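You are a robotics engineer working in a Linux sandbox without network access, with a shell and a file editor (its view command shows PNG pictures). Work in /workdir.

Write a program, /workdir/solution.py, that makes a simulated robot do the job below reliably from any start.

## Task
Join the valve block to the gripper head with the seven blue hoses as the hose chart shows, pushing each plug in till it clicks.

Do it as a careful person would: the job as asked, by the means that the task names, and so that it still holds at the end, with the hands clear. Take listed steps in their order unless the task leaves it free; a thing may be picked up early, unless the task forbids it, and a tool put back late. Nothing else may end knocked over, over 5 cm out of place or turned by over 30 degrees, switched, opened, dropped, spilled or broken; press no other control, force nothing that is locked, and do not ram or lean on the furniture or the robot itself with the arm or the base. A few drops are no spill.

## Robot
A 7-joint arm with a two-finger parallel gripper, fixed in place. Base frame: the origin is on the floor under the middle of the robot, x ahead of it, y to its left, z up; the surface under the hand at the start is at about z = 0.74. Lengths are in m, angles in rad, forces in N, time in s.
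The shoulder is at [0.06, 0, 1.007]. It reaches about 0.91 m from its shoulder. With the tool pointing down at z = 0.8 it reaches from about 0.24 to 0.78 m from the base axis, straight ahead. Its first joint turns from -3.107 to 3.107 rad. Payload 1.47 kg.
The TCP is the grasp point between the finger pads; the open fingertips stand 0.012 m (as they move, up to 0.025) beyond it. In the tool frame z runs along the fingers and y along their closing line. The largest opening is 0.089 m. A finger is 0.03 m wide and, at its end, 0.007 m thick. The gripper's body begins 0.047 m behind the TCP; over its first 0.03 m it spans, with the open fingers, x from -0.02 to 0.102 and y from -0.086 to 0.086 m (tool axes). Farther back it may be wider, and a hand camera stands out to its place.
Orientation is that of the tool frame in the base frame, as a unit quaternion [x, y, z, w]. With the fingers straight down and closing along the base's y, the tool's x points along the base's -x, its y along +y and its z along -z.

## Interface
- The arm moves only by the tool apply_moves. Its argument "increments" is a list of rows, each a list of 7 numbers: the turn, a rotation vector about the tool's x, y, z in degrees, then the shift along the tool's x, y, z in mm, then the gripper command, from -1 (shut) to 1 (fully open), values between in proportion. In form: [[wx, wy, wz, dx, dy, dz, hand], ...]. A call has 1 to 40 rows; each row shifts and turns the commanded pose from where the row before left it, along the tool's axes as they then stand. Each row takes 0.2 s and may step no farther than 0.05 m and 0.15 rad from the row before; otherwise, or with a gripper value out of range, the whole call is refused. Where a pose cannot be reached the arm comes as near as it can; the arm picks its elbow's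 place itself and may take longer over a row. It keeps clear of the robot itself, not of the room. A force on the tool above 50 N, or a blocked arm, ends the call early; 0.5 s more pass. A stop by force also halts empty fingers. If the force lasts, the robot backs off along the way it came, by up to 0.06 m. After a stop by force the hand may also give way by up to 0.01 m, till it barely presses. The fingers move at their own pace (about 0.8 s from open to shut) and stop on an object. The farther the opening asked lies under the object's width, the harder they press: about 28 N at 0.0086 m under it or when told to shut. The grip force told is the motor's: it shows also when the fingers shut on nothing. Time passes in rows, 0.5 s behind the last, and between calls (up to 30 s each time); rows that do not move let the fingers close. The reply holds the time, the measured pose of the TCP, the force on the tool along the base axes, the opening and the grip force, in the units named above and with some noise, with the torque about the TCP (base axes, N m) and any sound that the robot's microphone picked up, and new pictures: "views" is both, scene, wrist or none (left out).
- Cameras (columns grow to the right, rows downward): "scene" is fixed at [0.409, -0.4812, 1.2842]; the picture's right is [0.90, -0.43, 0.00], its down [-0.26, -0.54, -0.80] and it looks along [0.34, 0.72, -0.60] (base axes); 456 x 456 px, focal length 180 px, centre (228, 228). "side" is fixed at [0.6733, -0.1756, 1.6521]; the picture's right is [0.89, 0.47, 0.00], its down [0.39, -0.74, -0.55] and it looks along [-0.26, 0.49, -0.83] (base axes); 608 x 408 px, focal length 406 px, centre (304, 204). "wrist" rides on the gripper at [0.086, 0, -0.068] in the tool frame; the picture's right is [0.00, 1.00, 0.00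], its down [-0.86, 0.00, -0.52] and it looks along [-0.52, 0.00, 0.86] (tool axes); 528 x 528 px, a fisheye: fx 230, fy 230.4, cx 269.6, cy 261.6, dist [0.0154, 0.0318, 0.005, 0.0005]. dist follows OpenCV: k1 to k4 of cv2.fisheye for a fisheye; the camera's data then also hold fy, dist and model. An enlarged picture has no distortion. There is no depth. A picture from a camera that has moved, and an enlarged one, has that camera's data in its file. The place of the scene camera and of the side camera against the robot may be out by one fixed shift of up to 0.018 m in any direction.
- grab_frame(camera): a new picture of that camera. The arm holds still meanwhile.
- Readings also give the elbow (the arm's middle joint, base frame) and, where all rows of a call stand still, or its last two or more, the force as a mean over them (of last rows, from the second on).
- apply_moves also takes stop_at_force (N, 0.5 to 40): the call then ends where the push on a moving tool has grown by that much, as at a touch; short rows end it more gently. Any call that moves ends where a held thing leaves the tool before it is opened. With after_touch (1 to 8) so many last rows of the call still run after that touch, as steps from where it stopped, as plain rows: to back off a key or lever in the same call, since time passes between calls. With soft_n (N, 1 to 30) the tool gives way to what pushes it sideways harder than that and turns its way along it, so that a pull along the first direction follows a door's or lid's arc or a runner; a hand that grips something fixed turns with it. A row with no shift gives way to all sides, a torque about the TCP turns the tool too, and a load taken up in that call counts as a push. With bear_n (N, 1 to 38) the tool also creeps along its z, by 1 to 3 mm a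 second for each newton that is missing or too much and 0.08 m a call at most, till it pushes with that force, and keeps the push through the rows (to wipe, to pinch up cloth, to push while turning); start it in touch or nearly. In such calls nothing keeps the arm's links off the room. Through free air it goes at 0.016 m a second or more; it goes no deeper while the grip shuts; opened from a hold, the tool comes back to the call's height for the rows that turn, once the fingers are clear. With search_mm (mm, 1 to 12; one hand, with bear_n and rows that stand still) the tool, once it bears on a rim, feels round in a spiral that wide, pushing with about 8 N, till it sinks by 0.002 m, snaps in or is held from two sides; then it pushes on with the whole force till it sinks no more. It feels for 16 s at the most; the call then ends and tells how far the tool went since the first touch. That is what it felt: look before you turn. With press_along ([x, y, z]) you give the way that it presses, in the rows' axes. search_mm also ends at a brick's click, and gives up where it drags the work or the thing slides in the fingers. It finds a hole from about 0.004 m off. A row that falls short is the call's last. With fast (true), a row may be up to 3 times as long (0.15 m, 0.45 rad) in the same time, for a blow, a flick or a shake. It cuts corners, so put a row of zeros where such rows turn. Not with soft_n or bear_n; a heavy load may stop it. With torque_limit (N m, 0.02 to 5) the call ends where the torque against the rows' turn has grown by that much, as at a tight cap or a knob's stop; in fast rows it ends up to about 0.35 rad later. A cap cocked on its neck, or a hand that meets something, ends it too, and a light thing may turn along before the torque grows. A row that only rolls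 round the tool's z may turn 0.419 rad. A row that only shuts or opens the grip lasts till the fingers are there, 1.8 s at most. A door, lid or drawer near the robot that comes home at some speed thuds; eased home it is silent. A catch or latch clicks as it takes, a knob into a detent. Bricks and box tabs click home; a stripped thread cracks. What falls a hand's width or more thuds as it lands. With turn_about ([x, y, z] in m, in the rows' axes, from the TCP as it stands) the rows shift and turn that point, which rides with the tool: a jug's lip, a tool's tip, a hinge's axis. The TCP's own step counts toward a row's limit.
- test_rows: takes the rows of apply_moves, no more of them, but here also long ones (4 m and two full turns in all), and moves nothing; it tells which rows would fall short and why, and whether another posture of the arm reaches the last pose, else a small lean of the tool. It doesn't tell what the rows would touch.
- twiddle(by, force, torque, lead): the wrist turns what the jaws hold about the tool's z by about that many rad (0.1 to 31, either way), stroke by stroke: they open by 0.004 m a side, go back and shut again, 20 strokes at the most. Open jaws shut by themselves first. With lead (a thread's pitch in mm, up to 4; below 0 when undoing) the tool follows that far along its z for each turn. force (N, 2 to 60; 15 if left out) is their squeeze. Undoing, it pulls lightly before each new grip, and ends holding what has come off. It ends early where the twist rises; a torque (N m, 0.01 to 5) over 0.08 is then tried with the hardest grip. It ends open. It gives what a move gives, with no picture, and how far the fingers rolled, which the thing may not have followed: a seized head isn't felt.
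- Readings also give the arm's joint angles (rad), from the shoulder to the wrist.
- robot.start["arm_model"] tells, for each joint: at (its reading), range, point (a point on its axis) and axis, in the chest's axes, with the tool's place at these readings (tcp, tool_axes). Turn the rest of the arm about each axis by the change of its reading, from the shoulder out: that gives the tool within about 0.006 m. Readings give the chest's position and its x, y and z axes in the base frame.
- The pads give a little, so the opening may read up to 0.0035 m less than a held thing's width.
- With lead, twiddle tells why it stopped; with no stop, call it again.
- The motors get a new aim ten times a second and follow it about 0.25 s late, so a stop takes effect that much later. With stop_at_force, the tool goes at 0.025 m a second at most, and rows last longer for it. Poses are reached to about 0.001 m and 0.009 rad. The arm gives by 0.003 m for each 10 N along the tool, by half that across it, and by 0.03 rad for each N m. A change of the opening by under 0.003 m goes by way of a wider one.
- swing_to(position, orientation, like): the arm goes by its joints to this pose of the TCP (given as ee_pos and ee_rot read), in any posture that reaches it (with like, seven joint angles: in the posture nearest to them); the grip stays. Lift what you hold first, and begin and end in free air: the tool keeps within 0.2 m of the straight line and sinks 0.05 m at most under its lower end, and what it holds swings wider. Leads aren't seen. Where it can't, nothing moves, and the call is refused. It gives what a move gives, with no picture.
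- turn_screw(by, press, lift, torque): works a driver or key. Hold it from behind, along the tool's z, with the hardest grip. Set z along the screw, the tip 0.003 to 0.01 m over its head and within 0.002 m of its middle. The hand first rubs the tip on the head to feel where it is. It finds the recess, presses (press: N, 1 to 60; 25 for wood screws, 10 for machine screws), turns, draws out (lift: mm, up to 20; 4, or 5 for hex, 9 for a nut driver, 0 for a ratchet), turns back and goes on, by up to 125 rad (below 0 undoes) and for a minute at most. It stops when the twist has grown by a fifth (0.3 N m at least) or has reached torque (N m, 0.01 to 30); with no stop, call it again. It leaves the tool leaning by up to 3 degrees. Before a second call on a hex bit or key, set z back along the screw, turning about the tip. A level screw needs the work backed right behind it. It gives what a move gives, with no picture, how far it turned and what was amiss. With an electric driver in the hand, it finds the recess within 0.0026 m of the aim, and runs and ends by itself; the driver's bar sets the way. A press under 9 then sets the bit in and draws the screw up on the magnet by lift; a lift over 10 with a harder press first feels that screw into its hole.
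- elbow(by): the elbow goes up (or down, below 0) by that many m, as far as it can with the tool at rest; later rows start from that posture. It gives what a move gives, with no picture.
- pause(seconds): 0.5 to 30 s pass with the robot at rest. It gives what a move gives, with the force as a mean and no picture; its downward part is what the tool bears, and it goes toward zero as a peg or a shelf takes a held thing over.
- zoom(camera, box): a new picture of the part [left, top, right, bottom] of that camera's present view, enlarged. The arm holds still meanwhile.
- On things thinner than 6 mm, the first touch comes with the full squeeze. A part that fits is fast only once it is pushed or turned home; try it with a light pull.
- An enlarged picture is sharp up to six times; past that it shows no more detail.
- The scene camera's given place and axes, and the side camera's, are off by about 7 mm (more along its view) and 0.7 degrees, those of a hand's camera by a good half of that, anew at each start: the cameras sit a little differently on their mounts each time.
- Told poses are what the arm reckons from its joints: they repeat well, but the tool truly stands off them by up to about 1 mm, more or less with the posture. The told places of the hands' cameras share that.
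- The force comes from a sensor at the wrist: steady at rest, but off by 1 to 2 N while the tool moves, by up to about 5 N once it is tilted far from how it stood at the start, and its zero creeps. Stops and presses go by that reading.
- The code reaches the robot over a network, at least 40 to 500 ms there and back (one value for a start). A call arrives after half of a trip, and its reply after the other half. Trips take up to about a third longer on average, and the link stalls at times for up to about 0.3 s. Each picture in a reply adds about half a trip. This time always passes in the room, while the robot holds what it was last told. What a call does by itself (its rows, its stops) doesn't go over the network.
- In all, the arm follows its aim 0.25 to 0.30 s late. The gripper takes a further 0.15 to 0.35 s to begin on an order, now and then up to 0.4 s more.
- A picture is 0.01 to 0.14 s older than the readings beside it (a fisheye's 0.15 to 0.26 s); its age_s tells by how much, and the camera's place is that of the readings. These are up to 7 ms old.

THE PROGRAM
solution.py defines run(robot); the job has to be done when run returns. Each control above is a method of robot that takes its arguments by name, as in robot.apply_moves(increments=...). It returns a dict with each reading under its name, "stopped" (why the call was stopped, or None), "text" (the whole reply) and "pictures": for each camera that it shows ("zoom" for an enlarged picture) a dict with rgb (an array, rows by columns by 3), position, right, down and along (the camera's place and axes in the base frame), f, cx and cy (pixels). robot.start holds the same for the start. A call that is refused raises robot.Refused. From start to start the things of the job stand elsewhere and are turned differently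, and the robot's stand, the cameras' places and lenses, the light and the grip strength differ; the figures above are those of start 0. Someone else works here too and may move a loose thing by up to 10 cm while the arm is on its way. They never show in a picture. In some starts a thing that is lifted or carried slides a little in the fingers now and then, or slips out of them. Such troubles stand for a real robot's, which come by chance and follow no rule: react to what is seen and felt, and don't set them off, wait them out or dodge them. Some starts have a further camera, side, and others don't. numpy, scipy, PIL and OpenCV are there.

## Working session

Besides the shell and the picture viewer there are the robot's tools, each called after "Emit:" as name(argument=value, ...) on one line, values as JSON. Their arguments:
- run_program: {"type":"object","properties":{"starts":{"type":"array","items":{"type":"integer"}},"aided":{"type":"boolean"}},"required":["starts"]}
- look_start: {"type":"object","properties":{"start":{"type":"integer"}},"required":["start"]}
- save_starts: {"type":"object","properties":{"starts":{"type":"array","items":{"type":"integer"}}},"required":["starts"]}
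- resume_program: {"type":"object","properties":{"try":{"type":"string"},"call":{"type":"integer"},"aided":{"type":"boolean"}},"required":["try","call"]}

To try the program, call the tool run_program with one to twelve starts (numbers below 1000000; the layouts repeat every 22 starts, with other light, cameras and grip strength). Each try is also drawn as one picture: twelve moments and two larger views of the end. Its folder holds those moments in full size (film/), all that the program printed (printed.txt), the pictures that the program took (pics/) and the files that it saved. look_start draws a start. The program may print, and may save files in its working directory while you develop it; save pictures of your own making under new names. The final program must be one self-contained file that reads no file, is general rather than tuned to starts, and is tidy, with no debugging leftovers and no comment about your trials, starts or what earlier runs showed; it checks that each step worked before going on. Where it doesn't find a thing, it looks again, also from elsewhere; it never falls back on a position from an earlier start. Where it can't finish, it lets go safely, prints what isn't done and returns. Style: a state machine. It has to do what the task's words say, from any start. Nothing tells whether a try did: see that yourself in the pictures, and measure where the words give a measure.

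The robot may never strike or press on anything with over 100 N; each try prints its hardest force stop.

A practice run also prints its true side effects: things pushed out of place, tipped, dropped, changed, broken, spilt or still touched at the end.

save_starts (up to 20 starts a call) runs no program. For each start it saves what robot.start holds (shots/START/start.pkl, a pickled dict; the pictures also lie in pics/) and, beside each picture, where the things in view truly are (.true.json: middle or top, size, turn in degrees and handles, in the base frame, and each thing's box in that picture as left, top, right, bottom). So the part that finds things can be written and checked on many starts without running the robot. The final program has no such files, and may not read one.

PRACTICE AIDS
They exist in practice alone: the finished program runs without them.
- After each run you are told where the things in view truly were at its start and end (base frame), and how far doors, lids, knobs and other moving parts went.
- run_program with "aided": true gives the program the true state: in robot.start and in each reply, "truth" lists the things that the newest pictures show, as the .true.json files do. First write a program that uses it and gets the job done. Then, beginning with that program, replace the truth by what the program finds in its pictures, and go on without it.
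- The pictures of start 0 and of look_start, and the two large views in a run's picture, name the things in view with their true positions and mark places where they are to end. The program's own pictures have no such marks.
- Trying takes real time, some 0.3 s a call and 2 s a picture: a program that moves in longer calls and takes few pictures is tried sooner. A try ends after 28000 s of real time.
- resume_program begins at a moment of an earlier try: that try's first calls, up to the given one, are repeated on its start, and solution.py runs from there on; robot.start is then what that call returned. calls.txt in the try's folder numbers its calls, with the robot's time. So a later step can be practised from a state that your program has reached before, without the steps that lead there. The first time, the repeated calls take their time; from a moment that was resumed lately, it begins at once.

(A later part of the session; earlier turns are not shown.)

Emit:
run_program(starts=[990,991,992,993,994,995,996,997,998,999,1000,1027])

```text
start 990: the program ran to its end; ended at 957 s after 623 calls; force stops 0; side effects: none; picture: runs/027_start990/film.png
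truly, at the start (base frame, m): blue air hose middle [0.395, 0.197, 0.743]; hose plug middle [0.2, 0.389, 0.747], turned 45.0 degrees; hose plug middle [0.589, 0.003, 0.747], turned -135.0 degrees; blue air hose middle [0.313, 0.329, 0.743]; hose plug middle [0.116, 0.519, 0.747], turned 46.0 degrees; hose plug middle [0.509, 0.138, 0.747], turned -134.0 degrees; blue air hose middle [0.46, 0.234, 0.743]; hose plug middle [0.272, 0.432, 0.747], turned 43.0 degrees; hose plug middle [0.648, 0.035, 0.747], turned -136.0 degrees; blue air hose middle [0.458, 0.441, 0.743]; hose plug middle [0.275, 0.643, 0.747], turned 37.0 degrees; hose plug middle [0.648, 0.244, 0.747], turned -136.0 degrees; blue air hose middle [0.506, 0.285, 0.743]; hose plug middle [0.312, 0.479, 0.747], turned 45.0 degrees; hose plug middle [0.698, 0.09, 0.747], turned -135.0 degrees; blue air hose middle [0.566, 0.351, 0.744]
truly, at the end (base frame, m): blue air hose middle [0.545, 0.226, 0.762]; hose plug middle [0.526, 0.419, 0.788], turned -45.0 degrees; hose plug middle [0.71, 0.236, 0.788], turned -45.0 degrees; blue air hose middle [0.402, 0.371, 0.761]; hose plug middle [0.384, 0.561, 0.788], turned -45.0 degrees; hose plug middle [0.596, 0.349, 0.788], turned -45.0 degrees; blue air hose middle [0.553, 0.245, 0.768]; hose plug middle [0.498, 0.448, 0.788], turned -45.0 degrees; hose plug middle [0.766, 0.179, 0.788], turned -46.0 degrees; blue air hose middle [0.442, 0.379, 0.767]; hose plug middle [0.356, 0.589, 0.788], turned -45.0 degrees; hose plug middle [0.653, 0.292, 0.788], turned -46.0 degrees; blue air hose middle [0.528, 0.295, 0.768]; hose plug middle [0.441, 0.504, 0.788], turned -45.0 degrees; hose plug middle [0.738, 0.207, 0.788], turned -45.0 degrees; blue air hose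 middle [0.453, 0.349, 0.757]
Chart: 1-C, 2-A, 3-B, 4-F, 5-D, 6-G, 7-E
Trying anew: the fingers met something
All seven hoses are joined as the chart shows; every plug held a light pull.

start 991: the program ran to its end; ended at 923 s after 647 calls; force stops 0; side effects: none; picture: runs/027_start991/film.png
truly, at the start (base frame, m): blue air hose middle [0.257, -0.263, 0.743]; hose plug middle [0.441, -0.06, 0.747], turned -42.0 degrees; hose plug middle [0.073, -0.465, 0.747], turned 138.0 degrees; blue air hose middle [0.403, -0.159, 0.743]; hose plug middle [0.589, 0.042, 0.747], turned -43.0 degrees; hose plug middle [0.216, -0.358, 0.747], turned 137.0 degrees; blue air hose middle [0.293, -0.327, 0.743]; hose plug middle [0.477, -0.125, 0.747], turned -42.0 degrees; hose plug middle [0.108, -0.528, 0.747], turned 138.0 degrees; blue air hose middle [0.577, -0.263, 0.743]; hose plug middle [0.756, -0.056, 0.747], turned -41.0 degrees; hose plug middle [0.397, -0.468, 0.747], turned 139.0 degrees; blue air hose middle [0.4, -0.257, 0.743]; hose plug middle [0.572, -0.044, 0.747], turned -39.0 degrees; hose plug middle [0.228, -0.469, 0.747], turned 141.0 degrees; blue air hose middle [0.483, -0.317, 0.744]
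truly, at the end (base frame, m): blue air hose middle [0.335, -0.386, 0.763]; hose plug middle [0.526, -0.349, 0.788], turned -135.0 degrees; hose plug middle [0.342, -0.533, 0.788], turned -135.0 degrees; blue air hose middle [0.447, -0.255, 0.762]; hose plug middle [0.639, -0.235, 0.788], turned -135.0 degrees; hose plug middle [0.427, -0.448, 0.788], turned -135.0 degrees; blue air hose middle [0.352, -0.377, 0.765]; hose plug middle [0.554, -0.32, 0.788], turned -135.0 degrees; hose plug middle [0.286, -0.589, 0.788], turned -136.0 degrees; blue air hose middle [0.489, -0.269, 0.76]; hose plug middle [0.695, -0.179, 0.788], turned -135.0 degrees; hose plug middle [0.398, -0.476, 0.788], turned -135.0 degrees; blue air hose middle [0.392, -0.334, 0.76]; hose plug middle [0.582, -0.292, 0.788], turned -135.0 degrees; hose plug middle [0.37, -0.504, 0.788], turned -135.0 degrees; blue air hose middle [0.474, -0.229, 0.758]
Chart: 1-C, 2-A, 3-B, 4-F, 5-D, 6-G, 7-E
All seven hoses are joined as the chart shows; every plug held a light pull.

start 992: the program ran to its end; ended at 716 s after 565 calls; force stops 0; side effects: none; picture: runs/027_start992/film.png
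truly, at the start (base frame, m): blue air hose middle [0.247, -0.263, 0.743]; hose plug middle [0.436, -0.065, 0.747], turned -44.0 degrees; hose plug middle [0.053, -0.456, 0.747], turned 135.0 degrees; blue air hose middle [0.347, -0.19, 0.743]; hose plug middle [0.518, 0.023, 0.747], turned -38.0 degrees; hose plug middle [0.177, -0.404, 0.747], turned 144.0 degrees; blue air hose middle [0.293, -0.319, 0.743]; hose plug middle [0.478, -0.117, 0.747], turned -43.0 degrees; hose plug middle [0.106, -0.519, 0.747], turned 137.0 degrees; blue air hose middle [0.386, -0.273, 0.743]; hose plug middle [0.569, -0.07, 0.747], turned -42.0 degrees; hose plug middle [0.201, -0.475, 0.747], turned 138.0 degrees; blue air hose middle [0.348, -0.355, 0.743]; hose plug middle [0.539, -0.159, 0.747], turned -44.0 degrees; hose plug middle [0.158, -0.552, 0.747], turned 136.0 degrees; blue air hose middle [0.501, -0.302, 0.744]
truly, at the end (base frame, m): blue air hose middle [0.407, -0.295, 0.764]; hose plug middle [0.604, -0.271, 0.788], turned -135.0 degrees; hose plug middle [0.392, -0.483, 0.788], turned -135.0 degrees; blue air hose middle [0.361, -0.341, 0.763]; hose plug middle [0.547, -0.327, 0.788], turned -135.0 degrees; hose plug middle [0.335, -0.54, 0.788], turned -135.0 degrees; blue air hose middle [0.31, -0.384, 0.76]; hose plug middle [0.49, -0.384, 0.788], turned -135.0 degrees; hose plug middle [0.307, -0.568, 0.788], turned -135.0 degrees; blue air hose middle [0.436, -0.269, 0.759]; hose plug middle [0.632, -0.243, 0.788], turned -135.0 degrees; hose plug middle [0.42, -0.455, 0.788], turned -135.0 degrees; blue air hose middle [0.315, -0.419, 0.761]; hose plug middle [0.519, -0.356, 0.788], turned -135.0 degrees; hose plug middle [0.25, -0.624, 0.788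], turned -135.0 degrees; blue air hose middle [0.454, -0.304, 0.763]
Chart: 1-C, 2-A, 3-B, 4-F, 5-D, 6-G, 7-E
All seven hoses are joined as the chart shows; every plug held a light pull.

start 993: the program ran to its end; ended at 947 s after 658 calls; force stops 0; side effects: none; picture: runs/027_start993/film.png
truly, at the start (base frame, m): blue air hose middle [0.322, -0.124, 0.743]; hose plug middle [0.325, 0.149, 0.747], turned -1.0 degrees; hose plug middle [0.318, -0.398, 0.747], turned 179.0 degrees; blue air hose middle [0.344, 0.006, 0.743]; hose plug middle [0.344, 0.28, 0.747], turned 0.0 degrees; hose plug middle [0.344, -0.267, 0.747], turned 180.0 degrees; blue air hose middle [0.383, -0.06, 0.743]; hose plug middle [0.394, 0.213, 0.747], turned -3.0 degrees; hose plug middle [0.369, -0.333, 0.747], turned 177.0 degrees; blue air hose middle [0.358, 0.029, 0.745]; hose plug middle [0.302, 0.296, 0.747], turned 12.0 degrees; hose plug middle [0.403, -0.24, 0.747], turned -171.0 degrees; blue air hose middle [0.518, 0.081, 0.743]; hose plug middle [0.448, 0.343, 0.747], turned 15.0 degrees; hose plug middle [0.565, -0.185, 0.747], turned -163.0 degrees; blue air hose middle [0.484, 0.072, 0.744]
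truly, at the end (base frame, m): blue air hose middle [0.454, -0.061, 0.763]; hose plug middle [0.568, 0.105, 0.788], turned -90.0 degrees; hose plug middle [0.568, -0.195, 0.788], turned -90.0 degrees; blue air hose middle [0.465, -0.114, 0.767]; hose plug middle [0.568, 0.065, 0.788], turned -90.0 degrees; hose plug middle [0.568, -0.315, 0.788], turned -91.0 degrees; blue air hose middle [0.444, -0.117, 0.76]; hose plug middle [0.568, 0.025, 0.788], turned -90.0 degrees; hose plug middle [0.568, -0.235, 0.788], turned -90.0 degrees; blue air hose middle [0.456, 0.016, 0.761]; hose plug middle [0.568, 0.185, 0.788], turned -90.0 degrees; hose plug middle [0.568, -0.115, 0.788], turned -90.0 degrees; blue air hose middle [0.486, 0.055, 0.76]; hose plug middle [0.568, 0.265, 0.788], turned -90.0 degrees; hose plug middle [0.568, -0.155, 0.788], turned -90.0 degrees; blue air hose middle [0.446, 0.075, 0.762]
Chart: 1-C, 2-A, 3-B, 4-F, 5-D, 6-G, 7-E
Trying anew: the fingers did not get round the plug
Trying anew: the fingers did not get round the plug
Trying anew: the fingers did not get round the plug
All seven hoses are joined as the chart shows; every plug held a light pull.

start 994: the program ran to its end; ended at 834 s after 616 calls; force stops 0; side effects: none; picture: runs/027_start994/film.png
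truly, at the start (base frame, m): blue air hose middle [0.184, -0.429, 0.743]; hose plug middle [0.372, -0.231, 0.747], turned -44.0 degrees; hose plug middle [-0.007, -0.624, 0.747], turned 138.0 degrees; blue air hose middle [0.291, -0.352, 0.746]; hose plug middle [0.447, -0.136, 0.747], turned -44.0 degrees; hose plug middle [0.257, -0.599, 0.747], turned -152.0 degrees; blue air hose middle [0.225, -0.462, 0.743]; hose plug middle [0.416, -0.265, 0.747], turned -44.0 degrees; hose plug middle [0.034, -0.657, 0.747], turned 136.0 degrees; blue air hose middle [0.394, -0.41, 0.743]; hose plug middle [0.617, -0.254, 0.747], turned -47.0 degrees; hose plug middle [0.155, -0.538, 0.747], turned 107.0 degrees; blue air hose middle [0.24, -0.394, 0.743]; hose plug middle [0.421, -0.189, 0.747], turned -42.0 degrees; hose plug middle [0.057, -0.598, 0.747], turned 138.0 degrees; blue air hose middle [0.397, -0.433, 0.744]
truly, at the end (base frame, m): blue air hose middle [0.277, -0.509, 0.763]; hose plug middle [0.476, -0.469, 0.788], turned -135.0 degrees; hose plug middle [0.264, -0.681, 0.788], turned -135.0 degrees; blue air hose middle [0.38, -0.44, 0.774]; hose plug middle [0.589, -0.356, 0.788], turned -135.0 degrees; hose plug middle [0.293, -0.653, 0.788], turned -135.0 degrees; blue air hose middle [0.229, -0.54, 0.759]; hose plug middle [0.42, -0.525, 0.788], turned -135.0 degrees; hose plug middle [0.236, -0.709, 0.788], turned -135.0 degrees; blue air hose middle [0.324, -0.546, 0.765]; hose plug middle [0.505, -0.441, 0.788], turned -135.0 degrees; hose plug middle [0.208, -0.738, 0.788], turned -137.0 degrees; blue air hose middle [0.245, -0.553, 0.767]; hose plug middle [0.448, -0.497, 0.788], turned -135.0 degrees; hose plug middle [0.18, -0.766, 0.788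], turned -136.0 degrees; blue air hose middle [0.363, -0.416, 0.759]
Chart: 1-C, 2-A, 3-B, 4-F, 5-D, 6-G, 7-E
Trying anew: the plug cannot be pushed home as it is held
Trying anew: the plug is not between the fingers
All seven hoses are joined as the chart shows; every plug held a light pull.

start 995: the program ran to its end; ended at 1001 s after 622 calls; force stops 0; side effects: none; picture: runs/027_start995/film.png
truly, at the start (base frame, m): blue air hose middle [0.352, 0.016, 0.743]; hose plug middle [0.345, 0.289, 0.747], turned 1.0 degrees; hose plug middle [0.358, -0.258, 0.747], turned -179.0 degrees; blue air hose middle [0.405, 0.187, 0.743]; hose plug middle [0.414, 0.461, 0.747], turned -2.0 degrees; hose plug middle [0.394, -0.086, 0.747], turned 178.0 degrees; blue air hose middle [0.42, 0.062, 0.743]; hose plug middle [0.433, 0.335, 0.747], turned -3.0 degrees; hose plug middle [0.406, -0.211, 0.747], turned 177.0 degrees; blue air hose middle [0.469, 0.1, 0.743]; hose plug middle [0.477, 0.373, 0.747], turned -2.0 degrees; hose plug middle [0.46, -0.173, 0.747], turned 178.0 degrees; blue air hose middle [0.605, -0.028, 0.743]; hose plug middle [0.595, 0.245, 0.747], turned 2.0 degrees; hose plug middle [0.616, -0.302, 0.747], turned -178.0 degrees; blue air hose middle [0.569, 0.154, 0.744]
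truly, at the end (base frame, m): blue air hose middle [0.495, -0.022, 0.763]; hose plug middle [0.618, 0.125, 0.788], turned -90.0 degrees; hose plug middle [0.618, -0.135, 0.788], turned -90.0 degrees; blue air hose middle [0.497, 0.173, 0.762]; hose plug middle [0.618, 0.325, 0.788], turned -90.0 degrees; hose plug middle [0.618, 0.025, 0.788], turned -90.0 degrees; blue air hose middle [0.513, -0.018, 0.769]; hose plug middle [0.618, 0.165, 0.788], turned -90.0 degrees; hose plug middle [0.618, -0.215, 0.788], turned -91.0 degrees; blue air hose middle [0.498, 0.128, 0.76]; hose plug middle [0.618, 0.285, 0.788], turned -90.0 degrees; hose plug middle [0.618, -0.015, 0.788], turned -90.0 degrees; blue air hose middle [0.499, 0.047, 0.758]; hose plug middle [0.618, 0.205, 0.788], turned -90.0 degrees; hose plug middle [0.618, -0.095, 0.788], turned -90.0 degrees; blue air hose middle [0.531, 0.155, 0.766]
Chart: 1-C, 2-A, 3-B, 4-F, 5-D, 6-G, 7-E
All seven hoses are joined as the chart shows; every plug held a light pull.

start 996: the program ran to its end; ended at 958 s after 716 calls; force stops 0; side effects: none; picture: runs/027_start996/film.png
truly, at the start (base frame, m): blue air hose middle [0.521, 0.064, 0.743]; hose plug middle [0.291, 0.212, 0.747], turned 53.0 degrees; hose plug middle [0.754, -0.078, 0.747], turned -122.0 degrees; blue air hose middle [0.333, 0.254, 0.745]; hose plug middle [0.183, 0.482, 0.747], turned 37.0 degrees; hose plug middle [0.509, 0.048, 0.747], turned -130.0 degrees; blue air hose middle [0.51, 0.116, 0.745]; hose plug middle [0.46, 0.105, 0.747], turned -123.0 degrees; hose plug middle [0.682, -0.057, 0.747], turned -140.0 degrees; blue air hose middle [0.359, 0.248, 0.744]; hose plug middle [0.145, 0.416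, 0.747], turned 49.0 degrees; hose plug middle [0.587, 0.097, 0.747], turned -125.0 degrees; blue air hose middle [0.577, 0.23, 0.743]; hose plug middle [0.412, 0.444, 0.747], turned 50.0 degrees; hose plug middle [0.742, 0.012, 0.747], turned -142.0 degrees; blue air hose middle [0.469, 0.35, 0.744]
truly, at the end (base frame, m): blue air hose middle [0.554, 0.172, 0.773]; hose plug middle [0.497, 0.377, 0.788], turned -45.0 degrees; hose plug middle [0.766, 0.108, 0.788], turned -46.0 degrees; blue air hose middle [0.406, 0.296, 0.764]; hose plug middle [0.384, 0.49, 0.788], turned 135.0 degrees; hose plug middle [0.596, 0.278, 0.788], turned 135.0 degrees; blue air hose middle [0.532, 0.168, 0.765]; hose plug middle [0.526, 0.349, 0.788], turned -45.0 degrees; hose plug middle [0.709, 0.165, 0.788], turned 135.0 degrees; blue air hose middle [0.522, 0.222, 0.777]; hose plug middle [0.441, 0.434, 0.788], turned -45.0 degrees; hose plug middle [0.738, 0.137, 0.788], turned -45.0 degrees; blue air hose middle [0.511, 0.204, 0.76]; hose plug middle [0.469, 0.405, 0.788], turned 135.0 degrees; hose plug middle [0.681, 0.193, 0.788], turned 135.0 degrees; blue air hose middle [0.443, 0.308, 0.762]
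Chart: 1-C, 2-A, 3-B, 4-F, 5-D, 6-G, 7-E
All seven hoses are joined as the chart shows; every plug held a light pull.

start 997: the program ran to its end; ended at 914 s after 680 calls; force stops 1, the hardest at 60 N; side effects: none; picture: runs/027_start997/film.png
truly, at the start (base frame, m): blue air hose middle [0.32, -0.145, 0.743]; hose plug middle [0.318, 0.128, 0.747], turned 0.0 degrees; hose plug middle [0.321, -0.419, 0.747], turned -180.0 degrees; blue air hose middle [0.303, -0.045, 0.743]; hose plug middle [0.301, 0.228, 0.747], turned 0.0 degrees; hose plug middle [0.303, -0.319, 0.747], turned -180.0 degrees; blue air hose middle [0.395, -0.18, 0.743]; hose plug middle [0.413, 0.093, 0.747], turned -8.0 degrees; hose plug middle [0.391, -0.453, 0.747], turned 180.0 degrees; blue air hose middle [0.376, -0.103, 0.743]; hose plug middle [0.393, 0.17, 0.747], turned -4.0 degrees; hose plug middle [0.356, -0.375, 0.747], turned 176.0 degrees; blue air hose middle [0.564, -0.263, 0.743]; hose plug middle [0.568, 0.011, 0.747], turned -3.0 degrees; hose plug middle [0.58, -0.535, 0.747], turned -175.0 degrees; blue air hose middle [0.494, -0.056, 0.744]
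truly, at the end (base frame, m): blue air hose middle [0.479, -0.164, 0.773]; hose plug middle [0.568, 0.045, 0.788], turned -90.0 degrees; hose plug middle [0.568, -0.375, 0.788], turned -91.0 degrees; blue air hose middle [0.446, -0.023, 0.763]; hose plug middle [0.568, 0.125, 0.788], turned -90.0 degrees; hose plug middle [0.568, -0.175, 0.788], turned -91.0 degrees; blue air hose middle [0.447, -0.151, 0.76]; hose plug middle [0.568, 0.005, 0.788], turned -90.0 degrees; hose plug middle [0.568, -0.295, 0.788], turned -90.0 degrees; blue air hose middle [0.441, -0.202, 0.76]; hose plug middle [0.568, -0.075, 0.788], turned -90.0 degrees; hose plug middle [0.568, -0.335, 0.788], turned -90.0 degrees; blue air hose middle [0.468, -0.225, 0.761]; hose plug middle [0.568, -0.035, 0.788], turned 90.0 degrees; hose plug middle [0.568, -0.415, 0.788], turned 90.0 degrees; blue air hose middle [0.48, -0.048, 0.765]
Chart: 1-C, 2-A, 3-B, 4-F, 5-D, 6-G, 7-E
Trying anew: the plug cannot be pushed home as it is held
Trying anew: the fingers did not get round the plug
Trying anew: the fingers did not get round the plug
All seven hoses are joined as the chart shows; every plug held a light pull.

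start 998: the program ran to its end; ended at 1031 s after 660 calls; force stops 0; side effects: none; picture: runs/027_start998/film.png
truly, at the start (base frame, m): blue air hose middle [0.275, 0.225, 0.743]; hose plug middle [0.08, 0.418, 0.747], turned 45.0 degrees; hose plug middle [0.468, 0.032, 0.747], turned -135.0 degrees; blue air hose middle [0.25, 0.305, 0.743]; hose plug middle [0.048, 0.489, 0.747], turned 47.0 degrees; hose plug middle [0.451, 0.119, 0.747], turned -133.0 degrees; blue air hose middle [0.336, 0.289, 0.743]; hose plug middle [0.136, 0.476, 0.747], turned 47.0 degrees; hose plug middle [0.535, 0.101, 0.747], turned -133.0 degrees; blue air hose middle [0.23, 0.494, 0.744]; hose plug middle [0.084, 0.721, 0.747], turned 39.0 degrees; hose plug middle [0.395, 0.284, 0.747], turned -127.0 degrees; blue air hose middle [0.301, 0.345, 0.743]; hose plug middle [0.097, 0.528, 0.747], turned 48.0 degrees; hose plug middle [0.504, 0.163, 0.747], turned -132.0 degrees; blue air hose middle [0.256, 0.493, 0.743]
truly, at the end (base frame, m): blue air hose middle [0.391, 0.304, 0.759]; hose plug middle [0.384, 0.49, 0.788], turned -45.0 degrees; hose plug middle [0.568, 0.306, 0.788], turned -45.0 degrees; blue air hose middle [0.415, 0.312, 0.768]; hose plug middle [0.356, 0.519, 0.788], turned -45.0 degrees; hose plug middle [0.625, 0.25, 0.788], turned -46.0 degrees; blue air hose middle [0.384, 0.365, 0.773]; hose plug middle [0.3, 0.575, 0.788], turned -45.0 degrees; hose plug middle [0.596, 0.278, 0.788], turned -45.0 degrees; blue air hose middle [0.325, 0.419, 0.758]; hose plug middle [0.271, 0.603, 0.788], turned -45.0 degrees; hose plug middle [0.483, 0.391, 0.788], turned -44.0 degrees; blue air hose middle [0.355, 0.349, 0.76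]; hose plug middle [0.328, 0.547, 0.788], turned -45.0 degrees; hose plug middle [0.54, 0.335, 0.788], turned -45.0 degrees; blue air hose middle [0.262, 0.442, 0.76]
Chart: 1-C, 2-A, 3-B, 4-F, 5-D, 6-G, 7-E
All seven hoses are joined as the chart shows; every plug held a light pull.

start 999: the program ran to its end; ended at 879 s after 607 calls; force stops 0; side effects: none; picture: runs/027_start999/film.png
truly, at the start (base frame, m): blue air hose middle [0.271, 0.221, 0.743]; hose plug middle [0.077, 0.414, 0.747], turned 45.0 degrees; hose plug middle [0.464, 0.027, 0.747], turned -135.0 degrees; blue air hose middle [0.224, 0.316, 0.743]; hose plug middle [0.009, 0.485, 0.747], turned 52.0 degrees; hose plug middle [0.438, 0.146, 0.747], turned -128.0 degrees; blue air hose middle [0.341, 0.261, 0.743]; hose plug middle [0.155, 0.461, 0.747], turned 43.0 degrees; hose plug middle [0.526, 0.059, 0.747], turned -137.0 degrees; blue air hose middle [0.306, 0.525, 0.743]; hose plug middle [0.107, 0.712, 0.747], turned 47.0 degrees; hose plug middle [0.505, 0.336, 0.747], turned -133.0 degrees; blue air hose middle [0.291, 0.393, 0.743]; hose plug middle [0.095, 0.584, 0.747], turned 46.0 degrees; hose plug middle [0.49, 0.207, 0.747], turned -134.0 degrees; blue air hose middle [0.225, 0.447, 0.744]
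truly, at the end (base frame, m): blue air hose middle [0.371, 0.345, 0.764]; hose plug middle [0.328, 0.547, 0.788], turned -45.0 degrees; hose plug middle [0.54, 0.335, 0.788], turned -45.0 degrees; blue air hose middle [0.412, 0.319, 0.769]; hose plug middle [0.356, 0.519, 0.788], turned -45.0 degrees; hose plug middle [0.625, 0.25, 0.788], turned -45.0 degrees; blue air hose middle [0.388, 0.306, 0.759]; hose plug middle [0.384, 0.49, 0.788], turned -45.0 degrees; hose plug middle [0.568, 0.306, 0.788], turned -45.0 degrees; blue air hose middle [0.27, 0.436, 0.759]; hose plug middle [0.243, 0.632, 0.788], turned -45.0 degrees; hose plug middle [0.455, 0.419, 0.788], turned -45.0 degrees; blue air hose middle [0.381, 0.367, 0.772]; hose plug middle [0.3, 0.575, 0.788], turned -45.0 degrees; hose plug middle [0.596, 0.278, 0.788], turned -45.0 degrees; blue air hose middle [0.302, 0.45, 0.773]
Chart: 1-C, 2-A, 3-B, 4-F, 5-D, 6-G, 7-E
Trying anew: the plug is not between the fingers
All seven hoses are joined as the chart shows; every plug held a light pull.

start 1000: the program ran to its end; ended at 876 s after 611 calls; force stops 0; side effects: none; picture: runs/027_start1000/film.png
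truly, at the start (base frame, m): blue air hose middle [0.309, 0.315, 0.743]; hose plug middle [0.296, 0.588, 0.747], turned 3.0 degrees; hose plug middle [0.32, 0.042, 0.747], turned -177.0 degrees; blue air hose middle [0.362, 0.333, 0.743]; hose plug middle [0.362, 0.607, 0.747], turned 0.0 degrees; hose plug middle [0.36, 0.06, 0.747], turned 180.0 degrees; blue air hose middle [0.457, 0.177, 0.745]; hose plug middle [0.384, 0.44, 0.747], turned 14.0 degrees; hose plug middle [0.516, -0.09, 0.747], turned -166.0 degrees; blue air hose middle [0.408, 0.28, 0.743]; hose plug middle [0.402, 0.55, 0.747], turned 13.0 degrees; hose plug middle [0.419, 0.009, 0.747], turned -169.0 degrees; blue air hose middle [0.442, 0.197, 0.743]; hose plug middle [0.446, 0.466, 0.747], turned 13.0 degrees; hose plug middle [0.443, -0.072, 0.747], turned -170.0 degrees; blue air hose middle [0.47, 0.267, 0.745]
truly, at the end (base frame, m): blue air hose middle [0.464, 0.175, 0.77]; hose plug middle [0.568, 0.365, 0.788], turned -90.0 degrees; hose plug middle [0.568, -0.015, 0.788], turned -90.0 degrees; blue air hose middle [0.479, 0.356, 0.773]; hose plug middle [0.568, 0.565, 0.788], turned -90.0 degrees; hose plug middle [0.568, 0.145, 0.788], turned -91.0 degrees; blue air hose middle [0.44, 0.19, 0.759]; hose plug middle [0.568, 0.325, 0.788], turned -90.0 degrees; hose plug middle [0.568, 0.065, 0.788], turned -90.0 degrees; blue air hose middle [0.446, 0.253, 0.761]; hose plug middle [0.568, 0.405, 0.788], turned -90.0 degrees; hose plug middle [0.568, 0.105, 0.788], turned -90.0 degrees; blue air hose middle [0.481, 0.236, 0.768]; hose plug middle [0.568, 0.445, 0.788], turned -90.0 degrees; hose plug middle [0.568, 0.025, 0.788], turned -91.0 degrees; blue air hose middle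 [0.449, 0.337, 0.759]
Chart: 1-C, 2-A, 3-B, 4-F, 5-D, 6-G, 7-E
All seven hoses are joined as the chart shows; every plug held a light pull.

start 1027: the program ran to its end; ended at 865 s after 556 calls; force stops 0; side effects: none; picture: runs/027_start1027/film.png
truly, at the start (base frame, m): blue air hose middle [0.396, 0.219, 0.743]; hose plug middle [0.187, 0.395, 0.747], turned 51.0 degrees; hose plug middle [0.604, 0.041, 0.747], turned -130.0 degrees; blue air hose middle [0.311, 0.275, 0.743]; hose plug middle [0.128, 0.478, 0.747], turned 42.0 degrees; hose plug middle [0.492, 0.07, 0.747], turned -138.0 degrees; blue air hose middle [0.416, 0.288, 0.743]; hose plug middle [0.208, 0.467, 0.747], turned 49.0 degrees; hose plug middle [0.622, 0.109, 0.747], turned -131.0 degrees; blue air hose middle [0.274, 0.449, 0.744]; hose plug middle [0.079, 0.638, 0.747], turned 50.0 degrees; hose plug middle [0.471, 0.262, 0.747], turned -129.0 degrees; blue air hose middle [0.345, 0.394, 0.743]; hose plug middle [0.131, 0.564, 0.747], turned 49.0 degrees; hose plug middle [0.546, 0.211, 0.747], turned -130.0 degrees; blue air hose middle [0.354, 0.494, 0.743]
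truly, at the end (base frame, m): blue air hose middle [0.488, 0.311, 0.768]; hose plug middle [0.427, 0.518, 0.788], turned -45.0 degrees; hose plug middle [0.695, 0.25, 0.788], turned -45.0 degrees; blue air hose middle [0.478, 0.315, 0.766]; hose plug middle [0.455, 0.49, 0.788], turned -45.0 degrees; hose plug middle [0.639, 0.306, 0.788], turned -45.0 degrees; blue air hose middle [0.425, 0.349, 0.759]; hose plug middle [0.399, 0.547, 0.788], turned -45.0 degrees; hose plug middle [0.611, 0.335, 0.788], turned -45.0 degrees; blue air hose middle [0.361, 0.414, 0.759]; hose plug middle [0.342, 0.603, 0.788], turned -45.0 degrees; hose plug middle [0.554, 0.391, 0.788], turned -45.0 degrees; blue air hose middle [0.455, 0.361, 0.773]; hose plug middle [0.37, 0.575, 0.788], turned -45.0 degrees; hose plug middle [0.667, 0.278, 0.788], turned -46.0 degrees; blue air hose middle [0.373, 0.455, 0.762]
Chart: 1-C, 2-A, 3-B, 4-F, 5-D, 6-G, 7-E
All seven hoses are joined as the chart shows; every plug held a light pull.
```

```bash
cd /workdir && ls runs | tail -20 && grep -n -i "stopped\|force" runs/027_start997/log.txt | head -40
```

```text
021_start1009
021_start1010
021_start1011
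022_start1005
023_start1005
024_start1005
025_start1005
026_start1005
027_start1000
027_start1027
027_start990
027_start991
027_start992
027_start993
027_start994
027_start995
027_start996
027_start997
027_start998
027_start999
76:  118    . 79.1000 [ 0.5405 -0.0423  0.7632] F [ 0.4 -1.5  0.8] w 0.0000 [-0.8  0.6  0.9  2.5  1.  -0.5  0.4]   stopped in row 1: the force on the tool changed by as much as was aske
118:  186    . 119.4000 [ 0.5553 -0.0754  0.8097] F [-6.55 -0.82  2.01] w 0.0140 [-0.   0.3 -0.1  2.2  0.1  0.6 -0.2] snap [0.0072, 0.0001, 0.0011] stopped in row 3: it sank and bears again, or is held from two sides; 
203:  298    . 190.1000 [ 0.5568 -0.0353  0.8099] F [-6.27 -0.98  2.35] w 0.0136 [-0.1  0.3  0.1  2.2 -0.   0.6 -0.1] snap [0.0073, 0.0003, 0.0011] stopped in row 3: it sank and bears again, or is held from two sides; 
252:  356    . 229.1000 [0.5558 0.0048 0.8103] F [-6.74 -0.6   2.34] w 0.0136 [ 0.1  0.3 -0.1  2.2  0.   0.6 -0. ] snap [0.0099, 0.0, 0.0012] stopped in row 3: it sank and bears again, or is held from two sides; 
337:  458    . 297.2000 [0.5559 0.0449 0.8098] F [-6.57 -0.73  2.11] w 0.0136 [-0.3  0.3  0.4  2.2 -0.2  0.6  0.2] snap [0.0108, 0.0, 0.0012] stopped in row 3: it sank and bears again, or is held from two sides; 
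386:  524    . 338.5000 [0.5555 0.0854 0.8115] F [-6.86 -1.3   1.72] w 0.0140 [-0.   0.3  0.2  2.2 -0.1  0.6  0.3] snap [0.0078, 0.0003, 0.0009] stopped in row 3: it sank and bears again, or is held from two sides; 
435:  585    . 379.4000 [0.5563 0.125  0.8103] F [-6.34 -0.38  2.04] w 0.0140 [ 0.1  0.3  0.1  2.1 -0.1  0.6  0.3] snap [0.0071, 0.0002, 0.0012] stopped in row 3: it sank and bears again, or is held from two sides; 
485:  648    . 421.9000 [0.5567 0.1651 0.8093] F [-6.8  -1.33  1.17] w 0.0136 [ 0.1  0.4  0.3  2.1 -0.2  0.7  0.5] snap [0.0075, 0.0006, 0.0013] stopped in row 3: it sank and bears again, or is held from two sides; 
573:  762    . 497.1000 [ 0.5545 -0.1749  0.811 ] F [-6.43 -1.03  1.76] w 0.0136 [-0.7  0.3  0.4  2.2 -0.1  0.4 -0.3] snap [0.0096, 0.0001, 0.0006] stopped in row 3: it sank and bears again, or is held from two sides; 
627:  837    . 543.3000 [ 0.4158 -0.3123  0.7699] F [ 0.1 -0.3  0.8] w 0.0140 [-1.1  0.4  0.4  2.2 -0.3  0.6  1.1]   stopped in row 1: the force on the tool changed by as much as was aske
700:  936    . 603.7000 [ 0.5554 -0.2153  0.8097] F [-6.22 -0.19  1.1 ] w 0.0136 [-0.9  0.5  0.5  2.  -0.2  0.7 -0.3] snap [0.0074, -0.0003, 0.0012] stopped in row 3: it sank and bears again, or is held from two sides; 
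749: 1004    . 642.8000 [ 0.5564 -0.2555  0.81  ] F [-6.47  0.39  2.04] w 0.0140 [-1.2  0.6  0.8  1.9 -0.6  0.8 -0.1] snap [0.0075, -0.0002, 0.0013] stopped in row 3: it sank and bears again, or is held from two sides; 
788: 1041    . 671.2000 [ 0.3897 -0.4337  0.7694] F [ 0.5 -0.1  0.6] w 0.0260 [-0.9  0.5  0.   2.  -0.2  0.5  0.8]   stopped in row 1: the force on the tool changed by as much as was aske
799: 1066    . 685.2000 [ 0.5561 -0.2949  0.8115] F [-6.27 -0.18  1.69] w 0.0140 [-0.8  0.5  0.3  1.8 -0.2  0.7 -0.4] snap [0.0071, -0.0001, 0.001] stopped in row 3: it sank and bears again, or is held from two sides; 
848: 1130    . 727.9000 [ 0.5572 -0.3355  0.8114] F [-6.91 -0.06  1.76] w 0.0140 [-1.1  0.7  0.6  1.7 -0.4  0.9 -0.4] snap [0.0073, -0.0006, 0.0015] stopped in row 3: it sank and bears again, or is held from two sides; 
898: 1206    . 776.0000 [ 0.5557 -0.3752  0.8095] F [-6.69 -0.05  1.16] w 0.0140 [-0.9  0.7  0.3  1.6 -0.2  0.8 -0.6] snap [0.0072, 0.0005, 0.001] stopped in row 3: it sank and bears again, or is held from two sides; 
936: 1239    . 805.4000 [ 0.5427 -0.4835  0.8019] F [-0.2  1.2 -0.5] w 0.0260 [-0.9  0.9  0.1  1.2 -0.1  1.  -1.9]   stopped in row 8: the force on the tool passed its limit at 60 N (the 
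937: 1240    . 806.5000 [ 0.5421 -0.4836  0.8038] F [0.3 0.1 0.4] w 0.0260 [-0.9  0.9  0.1  1.2 -0.1  1.  -1.8]   stopped in row 2: the force on the tool changed by as much as was aske
1042: 1369    . 897.3000 [ 0.5531 -0.4159  0.8109] F [-6.68  0.1   1.02] w 0.0136 [-0.9  0.7  0.3  1.6  0.   0.7 -0.8] snap [0.0114, -0.0006, 0.0005] stopped in row 3: it sank and bears again, or is held from two sides; 
```

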